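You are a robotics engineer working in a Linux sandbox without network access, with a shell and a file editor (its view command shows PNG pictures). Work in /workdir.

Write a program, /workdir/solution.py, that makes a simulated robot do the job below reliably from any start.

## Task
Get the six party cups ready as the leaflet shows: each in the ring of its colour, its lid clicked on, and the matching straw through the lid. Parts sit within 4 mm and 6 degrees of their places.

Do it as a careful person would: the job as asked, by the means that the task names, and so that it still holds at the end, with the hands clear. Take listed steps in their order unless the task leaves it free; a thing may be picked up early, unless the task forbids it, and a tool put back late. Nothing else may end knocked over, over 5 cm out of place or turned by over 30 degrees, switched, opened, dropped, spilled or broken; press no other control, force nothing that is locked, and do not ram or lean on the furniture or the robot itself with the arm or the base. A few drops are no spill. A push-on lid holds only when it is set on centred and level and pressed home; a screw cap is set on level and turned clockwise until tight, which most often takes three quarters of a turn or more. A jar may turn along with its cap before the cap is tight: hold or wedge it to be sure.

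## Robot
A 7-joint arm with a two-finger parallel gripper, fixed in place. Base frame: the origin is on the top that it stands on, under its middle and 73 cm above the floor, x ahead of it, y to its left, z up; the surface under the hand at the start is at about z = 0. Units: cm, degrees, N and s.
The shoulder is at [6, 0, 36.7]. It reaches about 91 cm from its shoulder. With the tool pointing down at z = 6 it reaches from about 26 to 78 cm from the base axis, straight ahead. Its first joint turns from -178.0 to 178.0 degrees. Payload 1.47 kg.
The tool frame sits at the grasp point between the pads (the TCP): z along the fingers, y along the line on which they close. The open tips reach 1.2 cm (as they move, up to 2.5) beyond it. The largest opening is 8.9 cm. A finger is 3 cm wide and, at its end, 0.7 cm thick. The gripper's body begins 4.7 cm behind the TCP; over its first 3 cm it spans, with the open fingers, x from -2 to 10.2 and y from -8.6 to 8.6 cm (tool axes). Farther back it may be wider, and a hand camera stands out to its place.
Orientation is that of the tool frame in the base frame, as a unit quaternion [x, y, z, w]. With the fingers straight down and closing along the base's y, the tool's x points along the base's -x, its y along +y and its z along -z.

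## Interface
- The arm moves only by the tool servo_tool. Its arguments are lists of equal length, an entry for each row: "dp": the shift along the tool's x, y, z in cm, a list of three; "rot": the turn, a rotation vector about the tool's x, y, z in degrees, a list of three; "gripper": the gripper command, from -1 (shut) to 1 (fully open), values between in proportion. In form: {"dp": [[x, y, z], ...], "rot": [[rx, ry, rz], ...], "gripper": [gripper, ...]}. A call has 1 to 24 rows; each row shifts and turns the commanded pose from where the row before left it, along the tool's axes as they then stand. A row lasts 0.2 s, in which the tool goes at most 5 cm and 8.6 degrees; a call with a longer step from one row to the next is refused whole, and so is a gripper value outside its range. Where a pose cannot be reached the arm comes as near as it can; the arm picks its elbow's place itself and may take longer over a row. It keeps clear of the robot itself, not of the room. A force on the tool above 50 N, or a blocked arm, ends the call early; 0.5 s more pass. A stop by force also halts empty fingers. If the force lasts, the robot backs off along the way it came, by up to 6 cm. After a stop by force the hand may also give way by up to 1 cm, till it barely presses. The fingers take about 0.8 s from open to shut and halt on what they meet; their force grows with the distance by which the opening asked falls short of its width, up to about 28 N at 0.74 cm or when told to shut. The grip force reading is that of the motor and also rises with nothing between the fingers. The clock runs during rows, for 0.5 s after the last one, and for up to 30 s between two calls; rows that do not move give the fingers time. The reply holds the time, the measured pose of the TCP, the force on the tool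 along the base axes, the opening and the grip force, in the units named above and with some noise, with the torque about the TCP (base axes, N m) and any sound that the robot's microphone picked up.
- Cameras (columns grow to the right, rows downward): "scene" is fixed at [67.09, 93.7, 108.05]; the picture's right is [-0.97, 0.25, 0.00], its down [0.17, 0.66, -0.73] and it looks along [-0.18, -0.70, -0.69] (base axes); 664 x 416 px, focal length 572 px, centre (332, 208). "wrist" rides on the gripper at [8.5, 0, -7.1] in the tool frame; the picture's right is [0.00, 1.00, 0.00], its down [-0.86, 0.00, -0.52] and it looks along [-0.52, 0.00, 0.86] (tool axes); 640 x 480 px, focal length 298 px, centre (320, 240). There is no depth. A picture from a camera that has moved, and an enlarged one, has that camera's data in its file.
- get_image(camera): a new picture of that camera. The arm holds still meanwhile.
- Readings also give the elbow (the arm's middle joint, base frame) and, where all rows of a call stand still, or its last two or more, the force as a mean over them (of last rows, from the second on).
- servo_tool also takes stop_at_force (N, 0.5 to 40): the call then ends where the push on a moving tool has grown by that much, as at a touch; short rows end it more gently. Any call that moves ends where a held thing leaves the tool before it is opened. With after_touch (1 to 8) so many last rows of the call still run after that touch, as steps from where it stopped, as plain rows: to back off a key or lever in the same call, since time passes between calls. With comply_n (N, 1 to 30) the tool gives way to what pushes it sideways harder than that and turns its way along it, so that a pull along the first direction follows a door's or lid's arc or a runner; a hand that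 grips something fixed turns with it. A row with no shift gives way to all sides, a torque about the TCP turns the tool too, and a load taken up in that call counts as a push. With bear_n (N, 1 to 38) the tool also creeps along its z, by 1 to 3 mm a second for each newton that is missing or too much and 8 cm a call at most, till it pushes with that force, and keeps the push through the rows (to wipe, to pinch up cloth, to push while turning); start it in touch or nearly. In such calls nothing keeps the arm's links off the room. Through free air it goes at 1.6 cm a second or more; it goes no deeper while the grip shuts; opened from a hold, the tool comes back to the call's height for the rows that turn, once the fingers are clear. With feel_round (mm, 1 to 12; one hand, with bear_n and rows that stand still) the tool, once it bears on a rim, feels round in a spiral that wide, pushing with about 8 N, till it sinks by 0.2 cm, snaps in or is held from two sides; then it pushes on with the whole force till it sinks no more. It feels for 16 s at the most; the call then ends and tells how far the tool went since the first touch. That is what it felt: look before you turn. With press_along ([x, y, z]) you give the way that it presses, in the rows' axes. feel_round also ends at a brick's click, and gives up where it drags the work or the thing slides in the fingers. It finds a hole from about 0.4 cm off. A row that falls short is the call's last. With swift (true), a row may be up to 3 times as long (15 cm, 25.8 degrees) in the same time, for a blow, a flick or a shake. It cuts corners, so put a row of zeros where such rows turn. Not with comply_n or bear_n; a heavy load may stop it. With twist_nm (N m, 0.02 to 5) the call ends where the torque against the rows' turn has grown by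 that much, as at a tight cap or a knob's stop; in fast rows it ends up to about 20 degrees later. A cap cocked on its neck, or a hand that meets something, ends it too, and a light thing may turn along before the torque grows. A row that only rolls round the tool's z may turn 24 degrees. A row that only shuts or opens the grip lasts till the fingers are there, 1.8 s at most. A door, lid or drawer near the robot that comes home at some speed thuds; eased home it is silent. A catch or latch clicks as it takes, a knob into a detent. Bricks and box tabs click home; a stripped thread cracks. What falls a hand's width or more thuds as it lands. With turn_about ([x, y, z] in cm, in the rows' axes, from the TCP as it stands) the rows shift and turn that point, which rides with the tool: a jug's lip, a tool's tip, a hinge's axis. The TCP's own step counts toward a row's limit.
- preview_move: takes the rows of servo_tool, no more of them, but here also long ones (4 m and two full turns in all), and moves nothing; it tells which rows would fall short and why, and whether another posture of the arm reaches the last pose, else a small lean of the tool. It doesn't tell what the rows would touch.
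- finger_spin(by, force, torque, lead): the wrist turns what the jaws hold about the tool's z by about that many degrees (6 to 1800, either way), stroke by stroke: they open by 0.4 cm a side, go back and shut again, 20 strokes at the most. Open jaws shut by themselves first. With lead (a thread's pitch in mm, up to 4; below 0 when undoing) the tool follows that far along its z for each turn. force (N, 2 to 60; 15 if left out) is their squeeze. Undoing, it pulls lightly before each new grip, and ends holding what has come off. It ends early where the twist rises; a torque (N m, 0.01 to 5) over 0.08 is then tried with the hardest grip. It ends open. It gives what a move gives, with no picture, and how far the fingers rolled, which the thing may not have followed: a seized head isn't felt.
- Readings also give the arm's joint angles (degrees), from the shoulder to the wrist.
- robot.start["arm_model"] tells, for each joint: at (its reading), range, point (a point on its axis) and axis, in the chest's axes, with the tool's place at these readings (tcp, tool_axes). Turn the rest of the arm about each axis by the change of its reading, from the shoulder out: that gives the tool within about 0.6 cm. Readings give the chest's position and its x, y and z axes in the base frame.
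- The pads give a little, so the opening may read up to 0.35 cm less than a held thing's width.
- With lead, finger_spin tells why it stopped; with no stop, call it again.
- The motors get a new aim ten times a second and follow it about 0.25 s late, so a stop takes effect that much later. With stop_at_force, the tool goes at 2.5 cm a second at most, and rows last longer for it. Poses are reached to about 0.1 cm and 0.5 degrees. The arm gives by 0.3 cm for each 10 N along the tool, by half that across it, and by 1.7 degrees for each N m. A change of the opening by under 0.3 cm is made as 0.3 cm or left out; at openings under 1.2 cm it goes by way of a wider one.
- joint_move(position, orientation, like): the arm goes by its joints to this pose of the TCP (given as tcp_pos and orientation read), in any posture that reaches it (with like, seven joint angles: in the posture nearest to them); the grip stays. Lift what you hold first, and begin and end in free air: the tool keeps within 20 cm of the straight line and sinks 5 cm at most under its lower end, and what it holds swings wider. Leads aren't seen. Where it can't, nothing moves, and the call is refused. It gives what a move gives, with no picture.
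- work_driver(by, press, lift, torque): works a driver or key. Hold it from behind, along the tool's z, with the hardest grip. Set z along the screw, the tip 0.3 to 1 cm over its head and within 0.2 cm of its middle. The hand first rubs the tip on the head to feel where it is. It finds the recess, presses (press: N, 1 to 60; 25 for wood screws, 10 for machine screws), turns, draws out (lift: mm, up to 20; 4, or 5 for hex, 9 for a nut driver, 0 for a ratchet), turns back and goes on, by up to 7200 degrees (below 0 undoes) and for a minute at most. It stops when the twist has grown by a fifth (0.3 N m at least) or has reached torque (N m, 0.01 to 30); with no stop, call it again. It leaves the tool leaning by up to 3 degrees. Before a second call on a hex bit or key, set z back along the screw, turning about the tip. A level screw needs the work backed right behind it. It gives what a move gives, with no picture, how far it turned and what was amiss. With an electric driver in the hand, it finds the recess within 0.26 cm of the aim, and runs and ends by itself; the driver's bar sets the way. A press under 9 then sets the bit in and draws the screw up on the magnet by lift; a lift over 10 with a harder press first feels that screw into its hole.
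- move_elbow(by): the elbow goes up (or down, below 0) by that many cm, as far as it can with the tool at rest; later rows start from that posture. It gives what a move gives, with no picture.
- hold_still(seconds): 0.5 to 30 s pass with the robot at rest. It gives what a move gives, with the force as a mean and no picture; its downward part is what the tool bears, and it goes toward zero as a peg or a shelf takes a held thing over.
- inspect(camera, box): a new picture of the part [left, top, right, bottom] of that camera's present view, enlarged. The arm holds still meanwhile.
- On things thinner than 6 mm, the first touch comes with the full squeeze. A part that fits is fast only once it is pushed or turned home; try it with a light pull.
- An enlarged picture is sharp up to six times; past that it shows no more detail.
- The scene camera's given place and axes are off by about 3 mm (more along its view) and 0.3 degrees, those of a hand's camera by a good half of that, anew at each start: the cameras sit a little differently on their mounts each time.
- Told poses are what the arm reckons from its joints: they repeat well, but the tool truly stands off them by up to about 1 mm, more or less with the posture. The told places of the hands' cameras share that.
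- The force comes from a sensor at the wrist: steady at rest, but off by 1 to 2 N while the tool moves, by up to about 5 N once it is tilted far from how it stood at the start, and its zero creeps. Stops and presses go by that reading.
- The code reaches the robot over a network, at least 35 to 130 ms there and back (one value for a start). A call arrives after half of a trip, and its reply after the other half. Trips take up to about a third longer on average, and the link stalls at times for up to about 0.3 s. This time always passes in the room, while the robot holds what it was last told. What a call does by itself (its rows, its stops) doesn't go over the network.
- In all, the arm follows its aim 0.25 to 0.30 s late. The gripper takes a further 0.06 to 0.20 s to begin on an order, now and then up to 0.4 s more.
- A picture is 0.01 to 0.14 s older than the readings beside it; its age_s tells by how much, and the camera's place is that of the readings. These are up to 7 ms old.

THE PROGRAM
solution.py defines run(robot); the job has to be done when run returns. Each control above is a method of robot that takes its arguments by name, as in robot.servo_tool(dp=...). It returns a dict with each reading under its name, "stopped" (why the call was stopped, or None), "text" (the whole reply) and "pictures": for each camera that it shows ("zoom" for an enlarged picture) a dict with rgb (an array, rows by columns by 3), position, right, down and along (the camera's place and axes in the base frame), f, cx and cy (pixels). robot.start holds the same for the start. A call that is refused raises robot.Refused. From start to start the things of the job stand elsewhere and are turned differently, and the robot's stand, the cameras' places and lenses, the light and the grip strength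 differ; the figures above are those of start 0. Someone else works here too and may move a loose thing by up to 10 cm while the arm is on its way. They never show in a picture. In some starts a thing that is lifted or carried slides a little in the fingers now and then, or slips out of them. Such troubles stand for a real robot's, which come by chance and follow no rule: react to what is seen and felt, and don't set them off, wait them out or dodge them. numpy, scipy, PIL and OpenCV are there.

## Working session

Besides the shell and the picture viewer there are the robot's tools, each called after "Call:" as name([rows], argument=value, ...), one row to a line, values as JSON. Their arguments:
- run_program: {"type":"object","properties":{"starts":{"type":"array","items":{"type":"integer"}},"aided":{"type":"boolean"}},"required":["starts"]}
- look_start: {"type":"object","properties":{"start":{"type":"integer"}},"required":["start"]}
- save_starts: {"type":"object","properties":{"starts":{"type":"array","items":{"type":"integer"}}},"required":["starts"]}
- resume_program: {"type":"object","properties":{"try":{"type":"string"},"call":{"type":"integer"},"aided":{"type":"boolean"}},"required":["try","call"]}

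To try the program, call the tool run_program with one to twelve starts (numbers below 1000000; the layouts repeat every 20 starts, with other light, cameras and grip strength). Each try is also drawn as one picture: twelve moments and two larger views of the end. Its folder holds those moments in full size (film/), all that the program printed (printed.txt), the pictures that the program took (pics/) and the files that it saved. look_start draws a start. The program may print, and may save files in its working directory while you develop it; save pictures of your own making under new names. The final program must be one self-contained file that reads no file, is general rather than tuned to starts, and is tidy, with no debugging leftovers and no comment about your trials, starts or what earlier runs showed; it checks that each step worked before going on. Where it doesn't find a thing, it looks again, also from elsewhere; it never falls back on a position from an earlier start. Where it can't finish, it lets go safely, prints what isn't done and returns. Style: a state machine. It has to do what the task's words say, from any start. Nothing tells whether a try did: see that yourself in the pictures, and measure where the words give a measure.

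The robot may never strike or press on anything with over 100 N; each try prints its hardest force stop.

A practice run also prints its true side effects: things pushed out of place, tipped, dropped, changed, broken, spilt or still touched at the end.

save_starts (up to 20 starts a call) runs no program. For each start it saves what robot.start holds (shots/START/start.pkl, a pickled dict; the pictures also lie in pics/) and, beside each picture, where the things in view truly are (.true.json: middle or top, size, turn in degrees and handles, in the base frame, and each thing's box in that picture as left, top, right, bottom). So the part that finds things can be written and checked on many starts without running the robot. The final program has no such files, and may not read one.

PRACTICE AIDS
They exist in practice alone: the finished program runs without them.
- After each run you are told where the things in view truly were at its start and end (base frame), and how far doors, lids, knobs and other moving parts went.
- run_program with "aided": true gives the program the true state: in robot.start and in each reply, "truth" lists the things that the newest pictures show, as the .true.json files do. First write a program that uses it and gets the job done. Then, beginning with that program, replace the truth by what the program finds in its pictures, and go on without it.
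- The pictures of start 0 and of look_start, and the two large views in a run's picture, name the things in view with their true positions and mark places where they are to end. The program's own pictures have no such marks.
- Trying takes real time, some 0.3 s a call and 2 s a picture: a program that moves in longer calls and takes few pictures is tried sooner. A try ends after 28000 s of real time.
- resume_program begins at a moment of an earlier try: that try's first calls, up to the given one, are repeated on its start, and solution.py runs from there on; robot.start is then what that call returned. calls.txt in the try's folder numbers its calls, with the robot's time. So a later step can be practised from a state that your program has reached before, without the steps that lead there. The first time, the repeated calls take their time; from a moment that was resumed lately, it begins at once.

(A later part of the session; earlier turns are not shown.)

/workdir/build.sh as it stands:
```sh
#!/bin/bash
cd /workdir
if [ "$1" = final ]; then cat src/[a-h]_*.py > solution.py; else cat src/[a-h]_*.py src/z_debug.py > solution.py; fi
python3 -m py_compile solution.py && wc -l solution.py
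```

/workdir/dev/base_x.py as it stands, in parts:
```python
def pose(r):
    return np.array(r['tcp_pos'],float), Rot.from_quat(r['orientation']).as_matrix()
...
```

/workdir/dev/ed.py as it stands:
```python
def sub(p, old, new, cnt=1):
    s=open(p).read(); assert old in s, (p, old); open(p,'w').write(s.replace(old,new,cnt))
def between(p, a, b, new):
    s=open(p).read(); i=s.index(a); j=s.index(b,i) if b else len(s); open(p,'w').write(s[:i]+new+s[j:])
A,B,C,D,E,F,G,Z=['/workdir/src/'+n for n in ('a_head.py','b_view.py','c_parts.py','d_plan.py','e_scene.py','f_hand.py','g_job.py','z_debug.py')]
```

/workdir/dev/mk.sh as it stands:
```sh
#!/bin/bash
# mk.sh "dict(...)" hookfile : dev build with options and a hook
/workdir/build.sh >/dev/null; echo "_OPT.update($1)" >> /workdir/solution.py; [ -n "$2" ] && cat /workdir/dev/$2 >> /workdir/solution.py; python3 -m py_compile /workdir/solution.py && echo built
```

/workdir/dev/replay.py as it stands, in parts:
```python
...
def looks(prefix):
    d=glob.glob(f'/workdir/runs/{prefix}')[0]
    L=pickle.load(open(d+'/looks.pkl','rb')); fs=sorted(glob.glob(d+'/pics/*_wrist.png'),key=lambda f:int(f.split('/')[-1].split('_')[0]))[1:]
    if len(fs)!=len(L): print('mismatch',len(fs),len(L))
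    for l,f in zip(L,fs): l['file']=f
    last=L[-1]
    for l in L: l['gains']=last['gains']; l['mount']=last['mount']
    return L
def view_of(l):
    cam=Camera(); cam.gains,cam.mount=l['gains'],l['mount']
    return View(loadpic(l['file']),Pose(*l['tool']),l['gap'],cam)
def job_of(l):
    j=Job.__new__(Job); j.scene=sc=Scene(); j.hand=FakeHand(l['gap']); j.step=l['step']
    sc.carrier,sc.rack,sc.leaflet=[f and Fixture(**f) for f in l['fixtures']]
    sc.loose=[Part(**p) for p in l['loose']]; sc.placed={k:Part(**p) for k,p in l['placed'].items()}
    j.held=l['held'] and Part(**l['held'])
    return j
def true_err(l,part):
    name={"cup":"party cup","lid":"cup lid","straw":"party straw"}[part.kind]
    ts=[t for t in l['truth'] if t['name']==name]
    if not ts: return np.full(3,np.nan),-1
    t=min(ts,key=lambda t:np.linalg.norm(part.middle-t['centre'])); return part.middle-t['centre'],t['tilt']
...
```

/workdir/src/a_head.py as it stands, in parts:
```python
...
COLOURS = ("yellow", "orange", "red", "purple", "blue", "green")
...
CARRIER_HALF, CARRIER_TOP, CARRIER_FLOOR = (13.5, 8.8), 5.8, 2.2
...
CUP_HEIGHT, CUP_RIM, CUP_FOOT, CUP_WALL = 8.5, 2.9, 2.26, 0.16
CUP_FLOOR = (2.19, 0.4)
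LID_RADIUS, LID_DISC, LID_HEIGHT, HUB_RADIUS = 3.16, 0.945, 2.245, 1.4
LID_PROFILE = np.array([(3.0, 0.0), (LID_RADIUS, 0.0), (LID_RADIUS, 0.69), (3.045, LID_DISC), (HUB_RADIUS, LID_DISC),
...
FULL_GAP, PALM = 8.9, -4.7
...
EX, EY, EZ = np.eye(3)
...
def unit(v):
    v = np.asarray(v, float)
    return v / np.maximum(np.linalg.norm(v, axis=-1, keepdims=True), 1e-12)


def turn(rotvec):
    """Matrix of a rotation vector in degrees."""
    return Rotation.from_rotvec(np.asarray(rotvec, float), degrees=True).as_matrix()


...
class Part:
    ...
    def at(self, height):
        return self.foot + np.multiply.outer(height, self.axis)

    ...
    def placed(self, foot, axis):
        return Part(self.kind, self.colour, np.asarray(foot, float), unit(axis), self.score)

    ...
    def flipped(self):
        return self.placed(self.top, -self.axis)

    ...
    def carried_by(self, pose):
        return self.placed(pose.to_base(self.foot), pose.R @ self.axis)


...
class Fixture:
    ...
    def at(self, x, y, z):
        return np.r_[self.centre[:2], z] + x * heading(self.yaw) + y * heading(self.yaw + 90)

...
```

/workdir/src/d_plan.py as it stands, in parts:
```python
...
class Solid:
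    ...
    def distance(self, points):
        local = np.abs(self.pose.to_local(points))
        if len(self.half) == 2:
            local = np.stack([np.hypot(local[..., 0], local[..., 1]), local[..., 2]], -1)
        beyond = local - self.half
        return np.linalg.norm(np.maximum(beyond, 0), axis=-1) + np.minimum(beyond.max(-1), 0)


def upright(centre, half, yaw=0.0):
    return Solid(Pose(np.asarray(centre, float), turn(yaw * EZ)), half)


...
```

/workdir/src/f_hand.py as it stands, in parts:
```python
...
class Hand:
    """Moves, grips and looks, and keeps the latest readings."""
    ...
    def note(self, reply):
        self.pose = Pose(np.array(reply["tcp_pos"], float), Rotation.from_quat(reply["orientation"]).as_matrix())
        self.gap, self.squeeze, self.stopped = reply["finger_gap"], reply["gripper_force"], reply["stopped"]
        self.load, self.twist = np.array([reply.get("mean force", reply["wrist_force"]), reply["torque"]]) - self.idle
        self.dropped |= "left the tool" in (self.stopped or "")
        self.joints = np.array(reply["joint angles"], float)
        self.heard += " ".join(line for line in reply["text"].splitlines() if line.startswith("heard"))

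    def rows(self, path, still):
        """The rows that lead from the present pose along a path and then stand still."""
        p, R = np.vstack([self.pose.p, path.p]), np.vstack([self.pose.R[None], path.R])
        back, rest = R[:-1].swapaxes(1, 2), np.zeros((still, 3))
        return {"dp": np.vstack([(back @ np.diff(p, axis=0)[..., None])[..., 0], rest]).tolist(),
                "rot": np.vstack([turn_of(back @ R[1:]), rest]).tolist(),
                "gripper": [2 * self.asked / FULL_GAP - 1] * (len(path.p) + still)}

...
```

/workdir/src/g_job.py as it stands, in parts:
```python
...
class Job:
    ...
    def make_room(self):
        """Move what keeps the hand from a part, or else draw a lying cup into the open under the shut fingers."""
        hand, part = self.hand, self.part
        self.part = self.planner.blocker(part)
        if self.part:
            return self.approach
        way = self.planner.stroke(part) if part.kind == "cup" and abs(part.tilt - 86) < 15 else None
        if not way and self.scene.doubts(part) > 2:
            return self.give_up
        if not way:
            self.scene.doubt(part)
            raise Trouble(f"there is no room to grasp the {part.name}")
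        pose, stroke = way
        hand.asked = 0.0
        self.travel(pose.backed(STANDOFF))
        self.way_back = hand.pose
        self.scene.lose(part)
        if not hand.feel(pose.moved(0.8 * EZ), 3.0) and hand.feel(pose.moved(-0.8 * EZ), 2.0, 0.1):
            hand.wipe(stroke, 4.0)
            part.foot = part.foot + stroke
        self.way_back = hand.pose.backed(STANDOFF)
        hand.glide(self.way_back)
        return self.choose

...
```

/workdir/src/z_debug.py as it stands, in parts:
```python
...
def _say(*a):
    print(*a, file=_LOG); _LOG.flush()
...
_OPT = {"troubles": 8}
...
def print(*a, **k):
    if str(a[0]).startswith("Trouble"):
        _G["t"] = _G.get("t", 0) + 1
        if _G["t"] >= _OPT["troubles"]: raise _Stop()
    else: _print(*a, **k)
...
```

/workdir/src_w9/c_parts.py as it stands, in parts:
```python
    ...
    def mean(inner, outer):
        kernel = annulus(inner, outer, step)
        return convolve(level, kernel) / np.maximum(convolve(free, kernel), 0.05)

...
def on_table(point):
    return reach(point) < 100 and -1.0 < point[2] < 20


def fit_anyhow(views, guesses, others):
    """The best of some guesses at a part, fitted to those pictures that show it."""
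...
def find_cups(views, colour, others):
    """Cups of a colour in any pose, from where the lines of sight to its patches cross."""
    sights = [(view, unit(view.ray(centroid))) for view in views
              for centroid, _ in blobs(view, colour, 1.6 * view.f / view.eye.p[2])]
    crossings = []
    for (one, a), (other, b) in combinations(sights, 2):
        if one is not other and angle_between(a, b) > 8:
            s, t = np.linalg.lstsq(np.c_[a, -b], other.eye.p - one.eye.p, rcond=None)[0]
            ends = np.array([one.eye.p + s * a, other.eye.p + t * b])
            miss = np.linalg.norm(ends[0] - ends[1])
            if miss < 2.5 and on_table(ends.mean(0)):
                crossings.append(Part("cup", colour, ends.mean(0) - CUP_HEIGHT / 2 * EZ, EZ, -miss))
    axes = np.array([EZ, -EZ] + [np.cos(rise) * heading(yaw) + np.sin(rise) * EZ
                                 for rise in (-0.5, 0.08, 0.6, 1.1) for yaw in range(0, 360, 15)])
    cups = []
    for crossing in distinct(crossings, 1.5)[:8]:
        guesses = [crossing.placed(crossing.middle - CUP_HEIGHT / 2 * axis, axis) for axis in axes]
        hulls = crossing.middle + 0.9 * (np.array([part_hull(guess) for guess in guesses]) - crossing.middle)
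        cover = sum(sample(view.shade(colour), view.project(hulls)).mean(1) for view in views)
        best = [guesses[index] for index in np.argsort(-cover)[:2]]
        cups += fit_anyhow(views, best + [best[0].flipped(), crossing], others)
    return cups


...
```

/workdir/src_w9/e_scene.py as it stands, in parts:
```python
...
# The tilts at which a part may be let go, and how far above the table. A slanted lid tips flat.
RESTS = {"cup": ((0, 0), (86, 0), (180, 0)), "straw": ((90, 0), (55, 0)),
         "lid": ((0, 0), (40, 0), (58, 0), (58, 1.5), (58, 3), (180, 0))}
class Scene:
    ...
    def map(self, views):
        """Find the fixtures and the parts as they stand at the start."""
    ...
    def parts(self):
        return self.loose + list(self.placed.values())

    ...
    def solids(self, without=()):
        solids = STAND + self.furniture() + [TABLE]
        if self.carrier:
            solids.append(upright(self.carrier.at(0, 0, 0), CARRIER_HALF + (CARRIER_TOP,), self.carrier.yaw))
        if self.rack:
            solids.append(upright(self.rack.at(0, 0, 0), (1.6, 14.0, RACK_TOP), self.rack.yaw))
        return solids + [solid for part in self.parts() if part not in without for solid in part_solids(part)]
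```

```bash
cd /workdir; n=$(grep -n "the yellow cup is not where" runs/036_start2/trace.txt | head -1 | cut -d: -f1); sed -n "$((n-8)),$((n+75))p" runs/036_start2/trace.txt | sed 's/ q\[[^]]*\]//; s/  */ /g; s/ cpu.*//' | grep -v "picture$" | cut -c1-150
```

```text
 #167 servo n17 t289 p[42.23 38.74 9.33] F[-0.1 0.1 0.4] g7.33/0.0 
 locate yellow cup [36.72 27.94 2.32] tilt 85.6 s0.57 err [0. 0.04 0.04] true tilt 86 True
 grasp yellow cup lean 50 at 8.1 grounded False errand False cost 4.16
== take ('cup', 'yellow')
 #169 servo n4 t291 p[41.49 37.42 6.81] F[-0.1 0.2 0.5] g7.33/0.0 
 #170 servo n11 t294 p[40.31 35.26 3.17] F[0.2 0.2 2. ] g7.33/0.2 
!! trouble the yellow cup is not where it was
== recover ('cup', 'yellow')
 #172 servo n5 t296 p[42.2 38.98 9.19] F[-0.4 0. 0.4] g7.33/0.1 
== choose ('cup', 'yellow')
== search ('cup', 'yellow')
 #174 servo n13 t300 p[41.88 33.29 19.41] F[ 0.1 -0.1 0.4] g7.33/0.0 
 #176 servo n13 t303 p[40.67 27.88 29.48] F[ 0.2 -0.2 0.1] g7.33/0.0 
 #179 servo n17 t308 p[41.79 34.83 29.45] F[ 0.2 -0.3 0. ] g7.33/0.2 
 #182 servo n18 t312 p[38.78 31.58 29.89] F[ 0.2 -0.2 -0.2] g7.33/0.0 
 found yellow cup [37.65 26.04 2.1 ] tilt 85.2 s0.88 [0.42 0.9 0.08] err [-0.05 0.08 -0.15] true tilt 86
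== choose ('cup', 'yellow')
== approach ('cup', 'yellow')
 #185 servo n19 t319 p[43.01 37.17 9.13] F[ 0.1 -0.5 0.7] g7.33/0.1 
 locate yellow cup [37.65 25.93 2.28] tilt 85.5 s0.71 err [-0.05 -0.03 0.01] true tilt 86 True
 grasp yellow cup lean 50 at 8.1 grounded False errand False cost 3.97
== take ('cup', 'yellow')
 #187 servo n4 t321 p[42.16 35.58 6.81] F[ 0. -0.3 0.7] g7.33/0.0 
 #188 servo n11 t324 p[41.18 33.19 3.19] F[ 0.1 -0.3 0.8] g7.33/0.1 
 locate yellow cup [40.44 25.03 1.03] tilt 77.0 s0.64 err [ 0.94 -0.29 -0.61] true tilt 86 False
!! trouble the yellow cup has moved
== recover ('cup', 'yellow')
 #190 servo n5 t327 p[42.86 37.14 9.29] F[ 0.3 -0.1 0.6] g7.33/0.0 
== choose ('cup', 'yellow')
== approach ('cup', 'yellow')
 #192 servo n8 t331 p[42.49 37.22 9. ] F[ 0.1 -0.5 0.6] g7.33/0.0 
 locate yellow cup [38.78 25.33 2.27] tilt 85.7 s0.76 err [ 0. -0.04 -0.01] true tilt 86 False
 grasp yellow cup lean 40 at 8.1 grounded False errand False cost 3.29
== approach ('cup', 'yellow')
 #195 servo n17 t339 p[43.64 35.42 9.87] F[ 0.1 -0.4 0.5] g7.33/0.2 
 locate yellow cup [38.7 25.31 2.23] tilt 85.7 s0.79 err [-0.06 -0.07 -0.05] true tilt 86 True
 grasp yellow cup lean 60 at 8.1 grounded False errand False cost 4.37
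== take ('cup', 'yellow')
 #197 servo n4 t341 p[43.1 34.27 7.17] F[ 0.1 -0.3 0.4] g7.33/0.1 
 #198 servo n12 t344 p[42.16 32.58 3.11] F[-0.2 -0.6 0.9] g7.33/0.3 
 locate yellow cup [38.73 25.26 2.26] tilt 85.6 s0.85 err [-0.04 -0.11 -0.01] true tilt 86 True
 #200 servo n2 t346 p[42.22 32.38 3.16] F[-0.3 -0.3 0.8] g7.33/0.1 
 #201 servo n2 t347 p[42.16 32.47 3.05] F[-0.2 -0.2 1.3] g7.33/0.1 
 #202 servo n1 t349 p[42.15 32.48 3.07] F[-0.1 -0.3 0.9] g5.47/6.6 
 #203 servo n6 t350 p[42.19 32.49 10.59] F[-0.2 -0.1 0.3] g5.47/6.5 
== carry ('cup', 'yellow')
!! trouble there is no clear route
== recover ('cup', 'yellow')
 #204 servo n4 t352 p[42.18 32.45 13.57] F[-0.1 -0.1 0.2] g5.47/6.8 
 check_hold yellow cup [-6.95 0.03 4.27] tilt 119.5 s0.79 axis [ 49.87 0.05 -28.22] err [-0.07 -0.22 -0.07] true tilt 87 True
== carry ('cup', 'yellow')
!! trouble there is no clear route
== recover ('cup', 'yellow')
 #206 servo n4 t355 p[42.18 32.48 16.61] F[-0.1 -0.3 0.2] g5.47/6.8 
 check_hold yellow cup [-6.94 0.11 4.26] tilt 119.4 s0.77 axis [ 49.89 -0.49 -28.17] err [-0.03 -0.2 -0.06] true tilt 87 True
== carry ('cup', 'yellow')
!! trouble there is no clear route
== recover ('cup', 'yellow')
 #208 servo n4 t358 p[42.2 32.49 19.62] F[ 0.2 -0.4 0. ] g5.47/6.9 
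== put_down ('cup', 'yellow')
!! trouble there is no clear route
== recover ('cup', 'yellow')
 #209 servo n4 t360 p[42.22 32.49 22.62] F[-0.2 -0.2 0.2] g5.47/6.8 
== put_down ('cup', 'yellow')
!! trouble there is no clear route
== recover ('cup', 'yellow')
 #210 servo n4 t362 p[42.21 32.5 25.55] F[ 0.1 -0.3 -0.1] g5.47/6.6 
== put_down ('cup', 'yellow')
 #212 servo n19 t367 p[51.12 2.56 35.57] F[-0.2 0.2 -0.5] g5.47/6.7 
 #214 servo n18 t371 p[ 35.24 -29.59 35.72] F[ 0.3 -0.1 -0.9] g5.47/6.7 
 #216 servo n18 t376 p[ 17.92 -37.72 16.26] F[ 0.4 -0.9 -0.3] g5.47/6.5 
 #217 move_ n0 t377 p[ 17.91 -37.74 16.3 ] F[ 0.4 -0.8 -0.6] g5.47/7.2 
```

View /workdir/runs/036_start2/film.png

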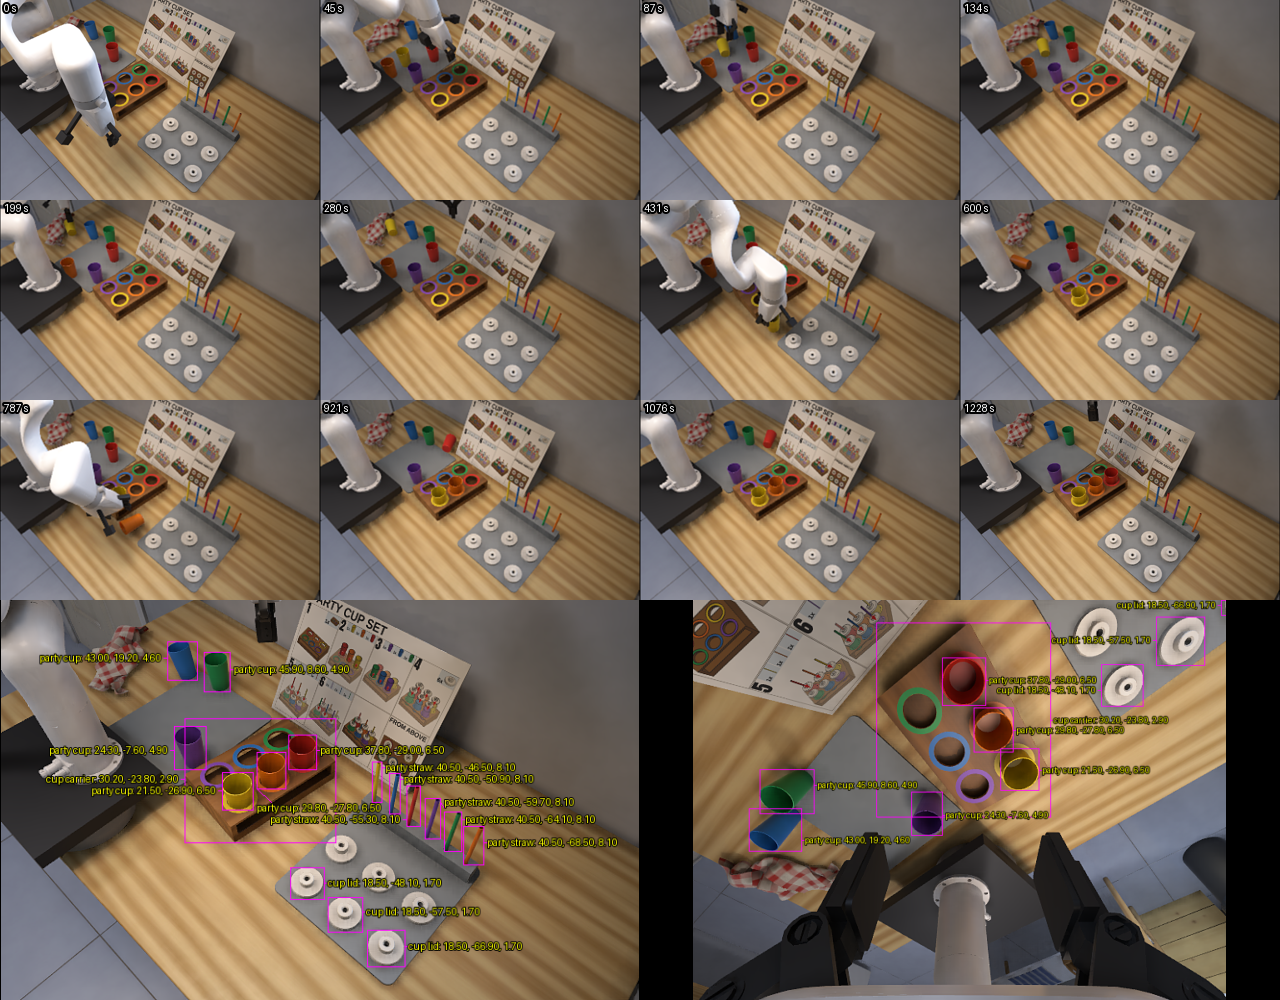

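```bash
cd /workdir; dev/mk.sh 'dict(troubles=1000, steps=6)'
```

```text
built
```

Call:
run_program(starts=[263], aided=true)

```text
start 263: the program ran to its end; ended at 373 s after 224 calls; force stops 0; side effects: none; picture: runs/037_start263/film.png
truly, at the start (base frame, cm): cup carrier middle [37.6, -4.3, 2.9], turned -140.0 degrees; party cup middle [70.7, 9.0, 4.9], turned 164.0 degrees; party straw middle [25.9, -34.7, 8.1], turned -138.0 degrees; party cup middle [60.5, 3.2, 4.9], turned -92.0 degrees; party straw middle [16.1, -43.5, 8.1], turned -138.0 degrees; party cup middle [53.6, 32.0, 4.6], turned -139.0 degrees; party straw middle [32.5, -28.9, 8.1], turned -138.0 degrees; party cup middle [79.5, 17.5, 4.7], turned -12.0 degrees; party straw middle [19.4, -40.6, 8.1], turned -138.0 degrees; party cup middle [71.6, 23.4, 4.9], turned 122.0 degrees; party straw middle [29.2, -31.8, 8.1], turned -138.0 degrees; party cup middle [60.5, 22.0, 4.9], turned -118.0 degrees; party straw middle [22.7, -37.7, 8.1], turned -138.0 degrees; cup lid middle [16.6, -13.5, 1.7], turned -138.0 degrees; cup lid middle [9.6, -19.8, 1.7], turned -138.0 degrees; cup lid middle [2.6, -26.1, 1.7], turned -138.0 degrees
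truly, at the end (base frame, cm): cup carrier middle [37.6, -4.3, 2.9], turned -140.0 degrees; party cup middle [46.7, -2.2, 6.5], turned 114.0 degrees; party straw middle [25.9, -34.7, 8.1], turned -138.0 degrees; party cup middle [40.5, -7.4, 6.5], turned -86.0 degrees; party straw middle [16.1, -43.5, 8.1], turned -138.0 degrees; party cup middle [34.2, -12.8, 6.5], turned 162.0 degrees; party straw middle [32.5, -28.9, 8.1], turned -138.0 degrees; party cup middle [41.2, 4.3, 6.5], turned -87.0 degrees; party straw middle [19.4, -40.6, 8.1], turned -138.0 degrees; party cup middle [35.0, -1.1, 6.5], turned -27.0 degrees; party straw middle [29.2, -31.8, 8.1], turned -138.0 degrees; party cup middle [28.8, -6.5, 6.5], turned -157.0 degrees; party straw middle [22.7, -37.7, 8.1], turned -138.0 degrees; cup lid middle [16.6, -13.5, 1.7], turned -138.0 degrees; cup lid middle [9.6, -19.8, 1.7], turned -138.0 degrees; cup lid middle [2.6, -26.1, 1.7], turned -138.0 degrees
Not done: yellow lid, orange lid, red lid, purple lid, blue lid, green lid, yellow straw, orange straw, red straw, purple straw, blue straw, green straw.
```

```bash
cd /workdir; python3 dev/sum.py 037 | cut -c1-200
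```

```text
037_start263 rel 6 catch  snap 0 pinch  cpu 57 | Not done: yellow lid, orange lid, red lid, purple lid, blue lid, green lid, yellow straw, orange str
      #169 carry green cup: the move was stopped: stopped in row 13: the held thing left the tool
      #171 recover green cup: the green cup has left the fingers
            found green cup [45.15 11.67  2.79] tilt 86.9 s0.92 [-0.69  0.72  0.05] err [ 0.11  0.14 -0.07] true tilt 86
      #207 inspect green cup
```

```bash
cd /workdir/dev; cat > hook_near.py <<'EOF'
def _hooks(job):
    rng = np.random.default_rng(int(abs(job.hand.behind_eye.p[0] * 1e3 + job.hand.pose.p[0] * 1e3)) + _OPT.get("seed", 0)); old = Hand.servo; done = set(); left = {}
    def servo(self, path, still=1, **options):
        if job.held and not options and not job.errand and len(path.p) > 2 and job.held.kind in _OPT["drop"] and job.step not in done and _G.get("state") == "carry":
            left.setdefault(job.step, rng.uniform(*_OPT.get("range", (2, 12)))); c = job.scene.carrier
            d = upright(c.at(0, 0, 0), CARRIER_HALF + (100,), c.yaw).distance(np.array([job.held.carried_by(path[k]).middle for k in range(len(path.p))]))
            if d.min() < left[job.step]:
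                done.add(job.step); k = int(np.argmax(d < left[job.step])); rows = self.rows(path[:k + 3], 1)
                rows["gripper"][k:] = [2 * (self.width + 1.2) / FULL_GAP - 1] * (len(rows["gripper"]) - k)
                self.note(self.robot.servo_tool(**rows)); _say("   DROP", job.step, _G["state"], "from", job.held.carried_by(path[k]).foot, "d %.1f" % d[k])
                self.robot.hold_still(seconds=1.5); old(self, self.pose[None], 0); self.stopped, self.dropped = "injected", True
                return
        return old(self, path, still, **options)
    Hand.servo = servo
EOF
./mk.sh 'dict(troubles=1000, drop=("cup",), steps=6, range=(5,16))' hook_near.py
```

```text
built
```

Call:
run_program(starts=[1,3,7,13], aided=true)

```text
start 1: the program ran to its end; ended at 978 s after 596 calls; force stops 0; side effects: none; picture: runs/038_start1/film.png
truly, at the start (base frame, cm): cup carrier middle [44.6, -4.6, 2.9], turned -131.0 degrees; party cup middle [72.8, 10.7, 4.9], turned 152.0 degrees; party straw middle [30.9, -31.3, 8.1], turned -135.0 degrees; party cup middle [69.4, 29.5, 4.9], turned -82.0 degrees; party straw middle [21.6, -40.7, 8.1], turned -135.0 degrees; party cup middle [51.3, 20.5, 4.9], turned 45.0 degrees; party straw middle [37.1, -25.1, 8.1], turned -135.0 degrees; party cup middle [63.6, 19.8, 4.9], turned 89.0 degrees; party straw middle [24.7, -37.6, 8.1], turned -135.0 degrees; party cup middle [65.2, 2.7, 4.9], turned 29.0 degrees; party straw middle [34.0, -28.2, 8.1], turned -135.0 degrees; party cup middle [55.5, 30.7, 4.9], turned -77.0 degrees; party straw middle [27.8, -34.4, 8.1], turned -135.0 degrees; cup lid middle [20.4, -10.7, 1.7], turned -135.0 degrees; cup lid middle [13.8, -17.3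, 1.7], turned -135.0 degrees; cup lid middle [7.1, -24.0, 1.7], turned -135.0 degrees
truly, at the end (base frame, cm): cup carrier middle [44.6, -4.6, 2.9], turned -131.0 degrees; party cup middle [53.1, -1.0, 6.5], turned 43.0 degrees; party straw middle [30.9, -31.3, 8.1], turned -135.0 degrees; party cup middle [47.8, -7.3, 6.5], turned 5.0 degrees; party straw middle [21.6, -40.7, 8.1], turned -135.0 degrees; party cup middle [42.4, -13.5, 6.5], turned 137.0 degrees; party straw middle [37.1, -25.1, 8.1], turned -135.0 degrees; party cup middle [46.9, 4.5, 6.5], turned -115.0 degrees; party straw middle [24.7, -37.6, 8.1], turned -135.0 degrees; party cup middle [41.4, -1.7, 6.5], turned 94.0 degrees; party straw middle [34.0, -28.2, 8.1], turned -135.0 degrees; party cup middle [36.1, -8.0, 6.5], turned -68.0 degrees; party straw middle [27.8, -34.4, 8.1], turned -135.0 degrees; cup lid middle [20.4, -10.7, 1.7], turned -135.0 degrees; cup lid middle [13.8, -17.3, 1.7], turned -135.0 degrees; cup lid middle [7.1, -24.0, 1.7], turned -135.0 degrees
Not done: yellow lid, orange lid, red lid, purple lid, blue lid, green lid, yellow straw, orange straw, red straw, purple straw, blue straw, green straw.

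start 3: the program ran to its end; ended at 1076 s after 641 calls; force stops 0; side effects: none; picture: runs/038_start3/film.png
truly, at the start (base frame, cm): cup carrier middle [37.6, -4.3, 2.9], turned -140.0 degrees; party cup middle [70.7, 9.0, 4.9], turned 164.0 degrees; party straw middle [25.9, -34.7, 8.1], turned -138.0 degrees; party cup middle [60.5, 3.2, 4.9], turned -92.0 degrees; party straw middle [16.1, -43.5, 8.1], turned -138.0 degrees; party cup middle [53.6, 32.0, 4.6], turned -139.0 degrees; party straw middle [32.5, -28.9, 8.1], turned -138.0 degrees; party cup middle [79.5, 17.5, 4.7], turned -12.0 degrees; party straw middle [19.4, -40.6, 8.1], turned -138.0 degrees; party cup middle [71.6, 23.4, 4.9], turned 122.0 degrees; party straw middle [29.2, -31.8, 8.1], turned -138.0 degrees; party cup middle [60.5, 22.0, 4.9], turned -118.0 degrees; party straw middle [22.7, -37.7, 8.1], turned -138.0 degrees; cup lid middle [16.6, -13.5, 1.7], turned -138.0 degrees; cup lid middle [9.6, -19.8, 1.7], turned -138.0 degrees; cup lid middle [2.6, -26.1, 1.7], turned -138.0 degrees
truly, at the end (base frame, cm): cup carrier middle [37.6, -4.3, 2.9], turned -140.0 degrees; party cup middle [46.4, -2.2, 6.5], turned -55.0 degrees; party straw middle [25.9, -34.7, 8.1], turned -138.0 degrees; party cup middle [40.3, -7.5, 6.5], turned 55.0 degrees; party straw middle [16.1, -43.5, 8.1], turned -138.0 degrees; party cup middle [34.0, -12.8, 6.5], turned -168.0 degrees; party straw middle [32.5, -28.9, 8.1], turned -138.0 degrees; party cup middle [41.1, 4.2, 6.5], turned 72.0 degrees; party straw middle [19.4, -40.6, 8.1], turned -138.0 degrees; party cup middle [34.9, -1.2, 6.5], turned 100.0 degrees; party straw middle [29.2, -31.8, 8.1],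 turned -138.0 degrees; party cup middle [28.6, -6.4, 6.5], turned 104.0 degrees; party straw middle [22.7, -37.7, 8.1], turned -138.0 degrees; cup lid middle [16.6, -13.5, 1.7], turned -138.0 degrees; cup lid middle [9.6, -19.8, 1.7], turned -138.0 degrees; cup lid middle [2.6, -26.1, 1.7], turned -138.0 degrees
Not done: yellow lid, orange lid, red lid, purple lid, blue lid, green lid, yellow straw, orange straw, red straw, purple straw, blue straw, green straw.

start 7: the program ran to its end; ended at 1246 s after 746 calls; force stops 0; side effects: none; picture: runs/038_start7/film.png
truly, at the start (base frame, cm): cup carrier middle [42.2, 1.2, 2.9], turned -29.0 degrees; party cup middle [48.8, 26.7, 4.6], turned -145.0 degrees; party straw middle [34.1, -26.8, 8.1], turned -135.0 degrees; party cup middle [82.1, 26.2, 4.9], turned -120.0 degrees; party straw middle [24.7, -36.1, 8.1], turned -135.0 degrees; party cup middle [68.5, 17.7, 4.9], turned 47.0 degrees; party straw middle [40.3, -20.6, 8.1], turned -135.0 degrees; party cup middle [71.6, 35.6, 4.9], turned -18.0 degrees; party straw middle [27.8, -33.0, 8.1], turned -135.0 degrees; party cup middle [59.0, 34.4, 4.9], turned -4.0 degrees; party straw middle [37.2, -23.7, 8.1], turned -135.0 degrees; party cup middle [55.9, 16.7, 4.9], turned -99.0 degrees; party straw middle [30.9, -29.9, 8.1], turned -135.0 degrees; cup lid middle [23.7, -6.1, 1.7], turned -135.0 degrees; cup lid middle [17.0, -12.7, 1.7], turned -135.0 degrees; cup lid middle [10.3, -19.4, 1.7], turned -135.0 degrees
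truly, at the end (base frame, cm): cup carrier middle [42.2, 1.2, 2.9], turned -29.0 degrees; party cup middle [37.1, 8.9, 6.5], turned 128.0 degrees; party straw middle [34.1, -26.8, 8.1], turned -135.0 degrees; party cup middle [44.3, 4.9, 6.5], turned 150.0 degrees; party straw middle [24.7, -36.1, 8.1], turned -135.0 degrees; party cup middle [51.4, 1.0, 6.5], turned -86.0 degrees; party straw middle [40.3, -20.6, 8.1], turned -135.0 degrees; party cup middle [33.2, 1.6, 6.5], turned -85.0 degrees; party straw middle [27.8, -33.0, 8.1], turned -135.0 degrees; party cup middle [40.1, -2.4, 6.5], turned 49.0 degrees; party straw middle [37.2, -23.7, 8.1], turned -135.0 degrees; party cup middle [47.4, -6.6, 6.5], turned 164.0 degrees; party straw middle [30.9, -29.9, 8.1], turned -135.0 degrees; cup lid middle [23.7, -6.1, 1.7], turned -135.0 degrees; cup lid middle [17.0, -12.7, 1.7], turned -135.0 degrees; cup lid middle [10.3, -19.4, 1.7], turned -135.0 degrees
Not done: yellow lid, orange lid, red lid, purple lid, blue lid, green lid, yellow straw, orange straw, red straw, purple straw, blue straw, green straw.

start 13: the program ran to its end; ended at 1116 s after 670 calls; force stops 0; side effects: none; picture: runs/038_start13/film.png
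truly, at the start (base frame, cm): cup carrier middle [33.1, 12.4, 2.9], turned -91.0 degrees; party cup middle [17.9, 51.7, 4.9], turned 62.0 degrees; party straw middle [39.8, -16.8, 8.1], turned -94.0 degrees; party cup middle [24.7, 43.2, 4.9], turned -8.0 degrees; party straw middle [38.8, -29.9, 8.1], turned -94.0 degrees; party cup middle [31.5, 34.2, 4.9], turned -162.0 degrees; party straw middle [40.5, -8.0, 8.1], turned -94.0 degrees; party cup middle [18.4, 32.2, 4.9], turned 58.0 degrees; party straw middle [39.1, -25.5, 8.1], turned -94.0 degrees; party cup middle [41.4, 56.1, 4.9], turned -117.0 degrees; party straw middle [40.1, -12.4, 8.1], turned -94.0 degrees; party cup middle [38.8, 43.2, 4.9], turned 16.0 degrees; party straw middle [39.5, -21.2, 8.1], turned -94.0 degrees; cup lid middle [18.4, -7.9, 1.7], turned -94.0 degrees; cup lid middle [17.7, -17.3, 1.7], turned -94.0 degrees; cup lid middle [33.0, -9.0, 1.7], turned 35.0 degrees
truly, at the end (base frame, cm): cup carrier middle [33.1, 12.4, 2.9], turned -91.0 degrees; party cup middle [37.4, 20.5, 6.5], turned -23.0 degrees; party straw middle [39.8, -16.8, 8.1], turned -94.0 degrees; party cup middle [37.3, 12.2, 6.5], turned -174.0 degrees; party straw middle [38.8, -29.9, 8.1], turned -94.0 degrees; party cup middle [37.1, 4.1, 6.5], turned -148.0 degrees; party straw middle [40.5, -8.0, 8.1], turned -94.0 degrees; party cup middle [29.0, 20.6, 6.5], turned -100.0 degrees; party straw middle [39.1, -25.5, 8.1], turned -94.0 degrees; party cup middle [28.9, 12.4, 6.5], turned -112.0 degrees; party straw middle [40.1, -12.4, 8.1], turned -94.0 degrees; party cup middle [28.8, 4.2, 6.5], turned 126.0 degrees; party straw middle [39.5, -21.2, 8.1], turned -94.0 degrees; cup lid middle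 [18.4, -7.9, 1.7], turned -94.0 degrees; cup lid middle [17.7, -17.3, 1.7], turned -94.0 degrees; cup lid middle [33.0, -9.0, 1.7], turned 35.0 degrees
Not done: yellow lid, orange lid, red lid, purple lid, blue lid, green lid, yellow straw, orange straw, red straw, purple straw, blue straw, green straw.
```

```bash
cd /workdir; for d in runs/038_*; do echo "--- $d"; grep -E "found|trouble|DROP|make_room|give_up" $d/trace.txt | grep -v "injected\|has left the" | sed 's/  */ /g; s/ cpu.*//' | cut -c1-120; done
```

```text
--- runs/038_start1
 DROP ('cup', 'yellow') carry from [51.32 14.87 8.6 ] d 5.7
 found yellow cup [51.03 21.78 3.43] tilt 94.8 s0.51 [ 0.21 0.97 -0.08] err [ 0.03 0.82 -0.03] true tilt 87
 found yellow cup [52.23 19.5 2.68] tilt 86.2 s0.87 [-0.83 0.56 0.07] err [-0.1 -0.03 -0.14] true tilt 87
 DROP ('cup', 'orange') carry from [61.75 10.83 12.71] d 9.5
 found orange cup [63.45 15.7 0.72] tilt 0.5 s0.58 [-0.01 0. 1. ] err [-0.09 0. 0.07] true tilt 0
 DROP ('cup', 'red') carry from [61.42 8.8 12.47] d 7.8
 found red cup [74.33 18.39 3.83] tilt 99.6 s0.58 [-0.71 -0.69 -0.17] err [ 0.12 0.18 -0.08] true tilt 86
!! trouble the red cup has moved
!! trouble the red cup has moved
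== make_room ('cup', 'red')
 found green cup [54.45 17.32 0.7 ] tilt 0.4 s0.56 [-0.01 0. 1. ] err [-0.07 -0.07 0.05] true tilt 0
!! trouble the red cup is not where it was
 found red cup [67.68 12.14 2.64] tilt 86.0 s0.83 [0.78 0.62 0.07] err [-0.11 -0.01 -0.16] true tilt 87
 found red cup [69.55 31.46 2.74] tilt 85.0 s0.86 [-0.11 -0.99 0.09] err [-0.1 -0.05 -0.09] true tilt 86
 DROP ('cup', 'purple') carry from [51.97 14.04 12.86] d 5.8
 found purple cup [52.59 12.72 0.54] tilt 0.7 s0.75 [-0. 0.01 1. ] err [-0.11 -0.03 -0.11] true tilt 0
 DROP ('cup', 'blue') carry from [65.07 2.65 9.3 ] d 5.8
 found blue cup [62.06 2.86 2.74] tilt 86.0 s0.81 [-0.63 0.77 0.07] err [-0.13 0.04 -0.07] true tilt 86
== make_room ('cup', 'blue')
 found blue cup [63.2 3.71 2.69] tilt 85.4 s0.85 [-0.62 0.78 0.08] err [-0.12 0.04 -0.17] true tilt 86
 found blue cup [70.28 17.3 2.68] tilt 85.6 s0.87 [-0.3 -0.95 0.08] err [-0.08 -0.05 -0.1 ] true tilt 86
 DROP ('cup', 'green') carry from [53.78 16.69 8.37] d 8.6
 found green cup [50.85 22.4 3.11] tilt 93.0 s0.94 [-0.51 0.86 -0.05] err [-0.1 -0.04 -0.11] true tilt 92
--- runs/038_start13
 DROP ('cup', 'yellow') carry from [32.27 32.6 8.27] d 6.8
 found yellow cup [28.06 30.95 2.76] tilt 85.5 s0.95 [-0.74 0.67 0.08] err [ 0.03 -0.1 -0.1 ] true tilt 86
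 found yellow cup [32.97 32.46 2.74] tilt 85.5 s0.78 [ 0.96 -0.26 0.08] err [ 0.06 -0.17 -0.03] true tilt 86
 found yellow cup [37.89 28. 2.79] tilt 85.3 s0.83 [-0.28 0.96 0.08] err [ 0.02 -0.13 0.04] true tilt 85
 DROP ('cup', 'orange') carry from [28.77 38.8 8.99] d 13.0
 found orange cup [34.04 37.58 2.65] tilt 84.7 s0.81 [ 0.96 -0.26 0.09] err [ 0.12 -0.12 -0.15] true tilt 86
 DROP ('cup', 'red') carry from [32.99 32.54 10.72] d 6.8
 found red cup [38.66 33.35 2.67] tilt 85.0 s0.83 [0.94 0.33 0.09] err [ 0.06 -0.16 -0.16] true tilt 86
 DROP ('cup', 'purple') carry from [39.68 37.65 15.7 ] d 12.0
 found purple cup [44.54 25.16 4.45] tilt 110.6 s0.47 [-0. -0.94 -0.35] err [ 0.04 -0.12 0.35] true tilt 86
== make_room ('cup', 'purple')
!! trouble there is no room to grasp the purple cup
 found purple cup [45.02 16.67 3.36] tilt 102.5 s0.64 [-0.1 0.97 -0.22] err [ 0.11 -0.5 -0.15] true tilt 86
== make_room ('cup', 'purple')
!! trouble there is no room to grasp the purple cup
 found purple cup [44.42 25.41 2.14] tilt 84.9 s0.68 [ 0.03 -1. 0.09] err [ 0.06 -0.12 -0.08] true tilt 86
== make_room ('cup', 'purple')
 found purple cup [44.86 29.59 2.3 ] tilt 85.0 s0.92 [ 0.02 -1. 0.09] err [ 0.05 -0.14 0.07] true tilt 86
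!! trouble the arm fell short
 found purple cup [35.33 36.92 2.81] tilt 85.8 s0.79 [-0.42 0.9 0.07] err [ 0.03 -0.15 -0.08] true tilt 86
!! trouble the blue cup is not where it was
 found blue cup [42.16 47.55 0.79] tilt 0.5 s0.63 [-0.01 -0. 1. ] err [ 0.02 -0.05 0.14] true tilt 0
 DROP ('cup', 'blue') carry from [40.26 32.48 15.7 ] d 6.8
 found blue cup [41.98 29.51 3.13] tilt 93.1 s0.77 [ 0.66 -0.75 -0.05] err [ 0.07 -0.19 -0. ] true tilt 90
== make_room ('cup', 'blue')
 found blue cup [36.84 40.27 2.71] tilt 84.7 s0.85 [ 0.67 -0.74 0.09] err [ 0.09 -0.16 -0.09] true tilt 86
 DROP ('cup', 'green') carry from [20.23 30.56 8.55] d 6.4
 found green cup [15.68 35.95 2.1 ] tilt 85.7 s0.87 [-0.48 0.87 0.07] err [ 0.02 -0.04 -0.18] true tilt 86
!! trouble the green cup has moved
--- runs/038_start3
 DROP ('cup', 'yellow') carry from [46.94 12.08 12.77] d 4.4
 found yellow cup [51.2 3.52 2.78] tilt 86.4 s0.89 [0.82 0.57 0.06] err [-0.02 -0.06 -0.05] true tilt 86
!! trouble the fingers met something at the yellow cup
 found yellow cup [47.59 12.46 2.75] tilt 86.2 s0.85 [0.96 0.28 0.07] err [-0.05 -0.04 -0.07] true tilt 87
 DROP ('cup', 'orange') carry from [59.3 2.03 8.32] d 7.2
 found orange cup [61.49 5.07 3.2 ] tilt 117.9 s0.41 [ 0.77 0.43 -0.47] err [ 0.57 -0.2 -1.89] true tilt 86
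== make_room ('cup', 'orange')
!! trouble there is no room to grasp the orange cup
 found orange cup [60.9 4.5 2.62] tilt 84.5 s0.88 [0.8 0.59 0.1 ] err [ 0.09 -0.08 -0.06] true tilt 86
 found orange cup [54.56 10.93 2.63] tilt 85.3 s0.81 [-0.73 0.68 0.08] err [-0.02 -0.07 -0.22] true tilt 86
 DROP ('cup', 'red') carry from [58.08 2.44 10.37] d 6.5
 found red cup [56.14 15.96 5.14] tilt 119.9 s0.44 [ 0.18 -0.85 -0.5 ] err [-0.08 0.36 -0.08] true tilt 86
!! trouble the red cup has moved
!! trouble the red cup is not where it was
 found red cup [57.84 7.88 2.63] tilt 85.4 s0.83 [-0.19 0.98 0.08] err [ 0.03 0.04 -0.13] true tilt 86
 DROP ('cup', 'purple') carry from [54.02 19.88 12.84] d 14.8
 found purple cup [60.8 19.14 3.19] tilt 102.7 s0.46 [ 0.8 -0.56 -0.22] err [ 0.19 -0.04 -0.95] true tilt 86
!! trouble the arm fell short
 DROP ('cup', 'blue') carry from [53.3 13.65 10.44] d 10.8
 found blue cup [50.06 12.14 2.77] tilt 86.6 s0.93 [-0.95 0.31 0.06] err [-0.07 -0.02 -0.08] true tilt 87
 found blue cup [56.92 9.43 2.73] tilt 85.3 s0.84 [0.22 0.97 0.08] err [ 0.06 -0.04 -0.13] true tilt 86
 DROP ('cup', 'green') carry from [49.42 13.42 11.68] d 7.1
 found green cup [53.31 16.56 2.58] tilt 85.1 s0.89 [0.84 0.53 0.09] err [-0.01 -0.08 -0.25] true tilt 86
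--- runs/038_start7
 DROP ('cup', 'yellow') carry from [57.58 6.82 10.61] d 3.6
 found yellow cup [62.18 8.33 2.67] tilt 89.3 s0.83 [ 0.16 -0.99 0.01] err [ 0.06 -0.07 -0.18] true tilt 90
 DROP ('cup', 'orange') carry from [52.91 15.11 12.75] d 8.6
 found orange cup [45.05 13.15 2.16] tilt 86.2 s0.82 [-0.86 0.51 0.07] err [-0.08 -0.07 -0.06] true tilt 86
== make_room ('cup', 'orange')
 found orange cup [45.54 14.24 2.03] tilt 84.3 s0.72 [-0.84 0.53 0.1 ] err [-0.04 -0.11 -0.15] true tilt 86
== make_room ('cup', 'orange')
 found orange cup [46.32 15.47 2.1 ] tilt 85.7 s0.83 [-0.83 0.55 0.08] err [ 0.08 0. -0.18] true tilt 86
 DROP ('cup', 'red') carry from [42.32 16.43 10.16] d 4.7
 found red cup [40.18 22.86 3.01] tilt 101.7 s0.54 [-0.73 0.66 -0.2 ] err [-0.1 0.15 -0.45] true tilt 86
 DROP ('cup', 'purple') carry from [55.38 16.22 9.25] d 10.7
 found purple cup [53.36 16.36 2.16] tilt 86.2 s0.93 [-0.83 -0.55 0.07] err [ 0.02 -0.08 -0.07] true tilt 87
 found purple cup [52.74 21.69 2.73] tilt 85.4 s0.79 [ 0.78 -0.61 0.08] err [ 0.08 -0.02 -0.13] true tilt 86
 DROP ('cup', 'blue') carry from [46.29 17.39 15.7 ] d 7.3
 found blue cup [49.75 19.81 5.65] tilt 121.9 s0.44 [ 0.38 0.76 -0.53] err [0.37 0.13 0.3 ] true tilt 85
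!! trouble the blue cup has moved
== make_room ('cup', 'blue')
!! trouble there is no room to grasp the blue cup
 found blue cup [49.66 19.69 6.34] tilt 119.4 s0.39 [ 0.44 0.75 -0.49] err [ 0.54 -0.01 1.15] true tilt 85
!! trouble the blue cup is not where it was
 found blue cup [48.8 19.94 4.06] tilt 109.7 s0.38 [ 0.55 0.76 -0.34] err [ 0.14 0.28 -0.47] true tilt 85
!! trouble the blue cup is not where it was
 found blue cup [48.17 19.73 2.51] tilt 85.1 s0.82 [0.67 0.74 0.09] err [ 0. -0.03 -0.22] true tilt 85
 DROP ('cup', 'green') carry from [49.8 23.61 15.22] d 14.4
 found green cup [66.14 27.94 4.16] tilt 105.4 s0.55 [-0.94 -0.21 -0.26] err [ 0.44 0.24 -0.17] true tilt 86
!! trouble the fingers missed the green cup
!! trouble the fingers missed the green cup
!! trouble the green cup is not where it was
 found green cup [59.25 25.52 2.75] tilt 87.3 s0.92 [0.79 0.61 0.05] err [ 0.01 -0.08 -0.15] true tilt 87
 found green cup [52.25 21.26 0.64] tilt 0.2 s0.53 [-0. 0. 1.] err [ 0.04 -0.03 -0.01] true tilt 0
```

```bash
cd /workdir/dev; cat > t62.py <<'EOF'
from replay import *
from multiprocessing import Pool
import time
cases=[]
for run in sorted(glob.glob('/workdir/runs/03[68]_start*')):
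    L=looks(run.split('/')[-1]); i=0
    while i<len(L):
        if L[i]['state']=='search' and (i==0 or L[i-1]['state']!='search' or L[i]['n']-L[i-1]['n']>6) and i+2<len(L) and L[i+2]['state']=='search': cases.append((run[-10:],L[i:i+3])); i+=3
        else: i+=1
def one(c):
    name,ls=c; l=ls[0]; j=job_of(l); have={p.colour for p in j.scene.parts() if p.kind=='cup'}; miss=[x for x in COLOURS if x not in have]
    if not miss: return None
    col=l['step'][1] if l['step'][1] in miss else miss[0]
    views=[view_of(x) for x in ls]; t=time.time(); f=[p for p in find_cups(views,col,j.scene.parts()) if p.score>0.35 and on_table(p.middle) and min(s.distance(p.middle) for s in j.scene.solids())>-0.8]
    if not f: return (name,l['n'],col,0,0,9,0,time.time()-t)
    p=max(f,key=lambda p:p.score); e,tt=min((true_err(x,p) for x in ls),key=lambda r:np.nan_to_num(np.linalg.norm(r[0]),nan=99))
    return (name,l['n'],col,p.score,p.tilt,np.linalg.norm(e),tt,time.time()-t)
with Pool(2) as P: R=[r for r in P.map(one,cases) if r]
bad=[r for r in R if r[5]>0.5 or abs(r[4]-r[6])>5]
for r in bad: print('%s #%d %s s%.2f tilt %.0f err %.2f true %.0f t%.1f'%r)
print(len(R),'cases',len(bad),'bad; mean time %.1f'%np.mean([r[7] for r in R]))
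EOF
../build.sh; time python3 t62.py
```

```text
2255 solution.py
036_start0 #95 yellow s0.00 tilt 0 err 9.00 true 0 t0.0
036_start0 #143 yellow s0.52 tilt 121 err 2.65 true 86 t0.5
036_start0 #200 yellow s0.00 tilt 0 err 9.00 true 0 t0.0
036_start0 #361 orange s0.00 tilt 0 err 9.00 true 0 t1.2
036_start0 #377 orange s0.49 tilt 121 err 1.23 true 86 t1.1
036_start2 #58 yellow s0.00 tilt 0 err 9.00 true 0 t0.8
036_start2 #71 yellow s0.00 tilt 0 err 9.00 true 0 t1.0
036_start2 #312 orange s0.42 tilt 107 err 0.51 true 86 t1.3
036_start2 #548 red s0.62 tilt 108 err 1.34 true 90 t1.9
038_start1 #59 yellow s0.00 tilt 0 err 9.00 true 0 t0.8
038_start1 #72 yellow s0.59 tilt 106 err 0.86 true 87 t0.6
038_start1 #222 red s0.58 tilt 100 err 0.23 true 86 t0.9
038_start1 #288 red s0.00 tilt 0 err 9.00 true 0 t0.7
038_start1 #303 red s0.83 tilt 94 err 0.32 true 87 t0.5
38_start13 #203 orange s0.00 tilt 0 err 9.00 true 0 t5.0
38_start13 #216 orange s0.00 tilt 0 err 9.00 true 0 t4.5
38_start13 #336 purple s0.47 tilt 111 err 0.37 true 86 t0.8
38_start13 #361 purple s0.00 tilt 0 err 9.00 true 0 t1.8
38_start13 #399 purple s0.00 tilt 0 err 9.00 true 0 t0.9
038_start3 #171 orange s0.41 tilt 118 err 1.98 true 86 t4.2
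038_start3 #197 orange s0.00 tilt 0 err 9.00 true 0 t0.0
038_start3 #296 red s0.44 tilt 120 err 0.38 true 86 t2.1
038_start3 #361 red s0.71 tilt 96 err 0.32 true 86 t0.5
038_start3 #434 purple s0.46 tilt 103 err 0.97 true 86 t2.5
038_start7 #198 red s0.00 tilt 0 err 9.00 true 0 t1.2
038_start7 #214 red s0.42 tilt 80 err 1.63 true 86 t0.8
038_start7 #379 blue s0.44 tilt 122 err 0.50 true 85 t1.2
038_start7 #422 blue s0.49 tilt 119 err 1.08 true 85 t0.5
038_start7 #479 blue s0.46 tilt 118 err 1.30 true 85 t1.9
038_start7 #512 blue s0.00 tilt 0 err 9.00 true 0 t0.6
038_start7 #527 blue s0.47 tilt 118 err 1.05 true 85 t0.4
038_start7 #591 green s0.55 tilt 105 err 0.53 true 86 t0.7
038_start7 #657 green s0.54 tilt 112 err 0.98 true 87 t0.4
93 cases 33 bad; mean time 1.4
real	1m12.384s
user	2m8.504s
sys	0m1.708s
```

```bash
cd /workdir/dev; cat > e94.py <<'EOF'
from ed import *
sub(C, '''        best = [guesses[index] for index in np.argsort(-cover)[:2]]
        cups += fit_anyhow(views, best + [best[0].flipped(), crossing], others)
''', '''        ranked = [guesses[index] for index in np.argsort(-cover)]
        lying = next(guess for guess in ranked if abs(guess.tilt - CUP_LYING) < 5)
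        cups += fit_anyhow(views, ranked[:2] + [ranked[0].flipped(), lying, lying.flipped(), crossing], others)
''')
sub(A, "CUP_FLOOR = (2.19, 0.4)\n", "CUP_FLOOR, CUP_LYING = (2.19, 0.4), 86\n")
sub(E, '"cup": ((0, 0), (86, 0), (180, 0))', '"cup": ((0, 0), (CUP_LYING, 0), (180, 0))')
sub(G, 'abs(part.tilt - 86) < 15', 'abs(part.tilt - CUP_LYING) < 15')
EOF
PYTHONPATH=. python3 e94.py; ../build.sh; python3 t62.py | grep -v "s0.00"
```

```text
2256 solution.py
036_start0 #143 yellow s0.52 tilt 121 err 2.65 true 86 t0.7
036_start0 #377 orange s0.69 tilt 94 err 0.15 true 86 t1.6
036_start2 #548 red s0.96 tilt 90 err 0.57 true 90 t2.7
38_start13 #361 purple s0.46 tilt 88 err 2.70 true 86 t2.5
038_start7 #214 red s0.49 tilt 98 err 0.36 true 86 t1.2
038_start7 #422 blue s0.67 tilt 99 err 0.14 true 85 t0.6
038_start7 #527 blue s0.61 tilt 101 err 0.39 true 85 t0.6
93 cases 12 bad; mean time 2.0
```

```bash
cd /workdir/dev; cat > e95.py <<'EOF'
from ed import *
sub(C, '''        cups += fit_anyhow(views, ranked[:2] + [ranked[0].flipped(), lying, lying.flipped(), crossing], others)
''', '''        for cup in fit_anyhow(views, ranked[:2] + [ranked[0].flipped(), lying, lying.flipped(), crossing], others):
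            axis = turn(CUP_LYING * unit(np.cross(EZ, cup.axis))) @ EZ
            cups += [cup] + fit_anyhow(views, [cup.placed(cup.middle - CUP_HEIGHT / 2 * axis, axis)], others)
''')
EOF
PYTHONPATH=. python3 e95.py; ../build.sh; python3 t62.py
```

```text
2258 solution.py
036_start0 #95 yellow s0.00 tilt 0 err 9.00 true 0 t0.0
036_start0 #143 yellow s0.52 tilt 121 err 2.65 true 86 t0.8
036_start0 #200 yellow s0.00 tilt 0 err 9.00 true 0 t0.0
036_start2 #548 red s0.96 tilt 90 err 0.57 true 90 t3.3
38_start13 #216 orange s0.00 tilt 0 err 9.00 true 0 t8.1
38_start13 #361 purple s0.46 tilt 88 err 2.70 true 86 t3.0
38_start13 #399 purple s0.00 tilt 0 err 9.00 true 0 t1.6
038_start3 #197 orange s0.00 tilt 0 err 9.00 true 0 t0.0
038_start7 #527 blue s0.61 tilt 101 err 0.39 true 85 t0.7
93 cases 9 bad; mean time 2.4
```

```bash
cd /workdir; dev/mk.sh 'dict(troubles=1000)'
```

```text
built
```

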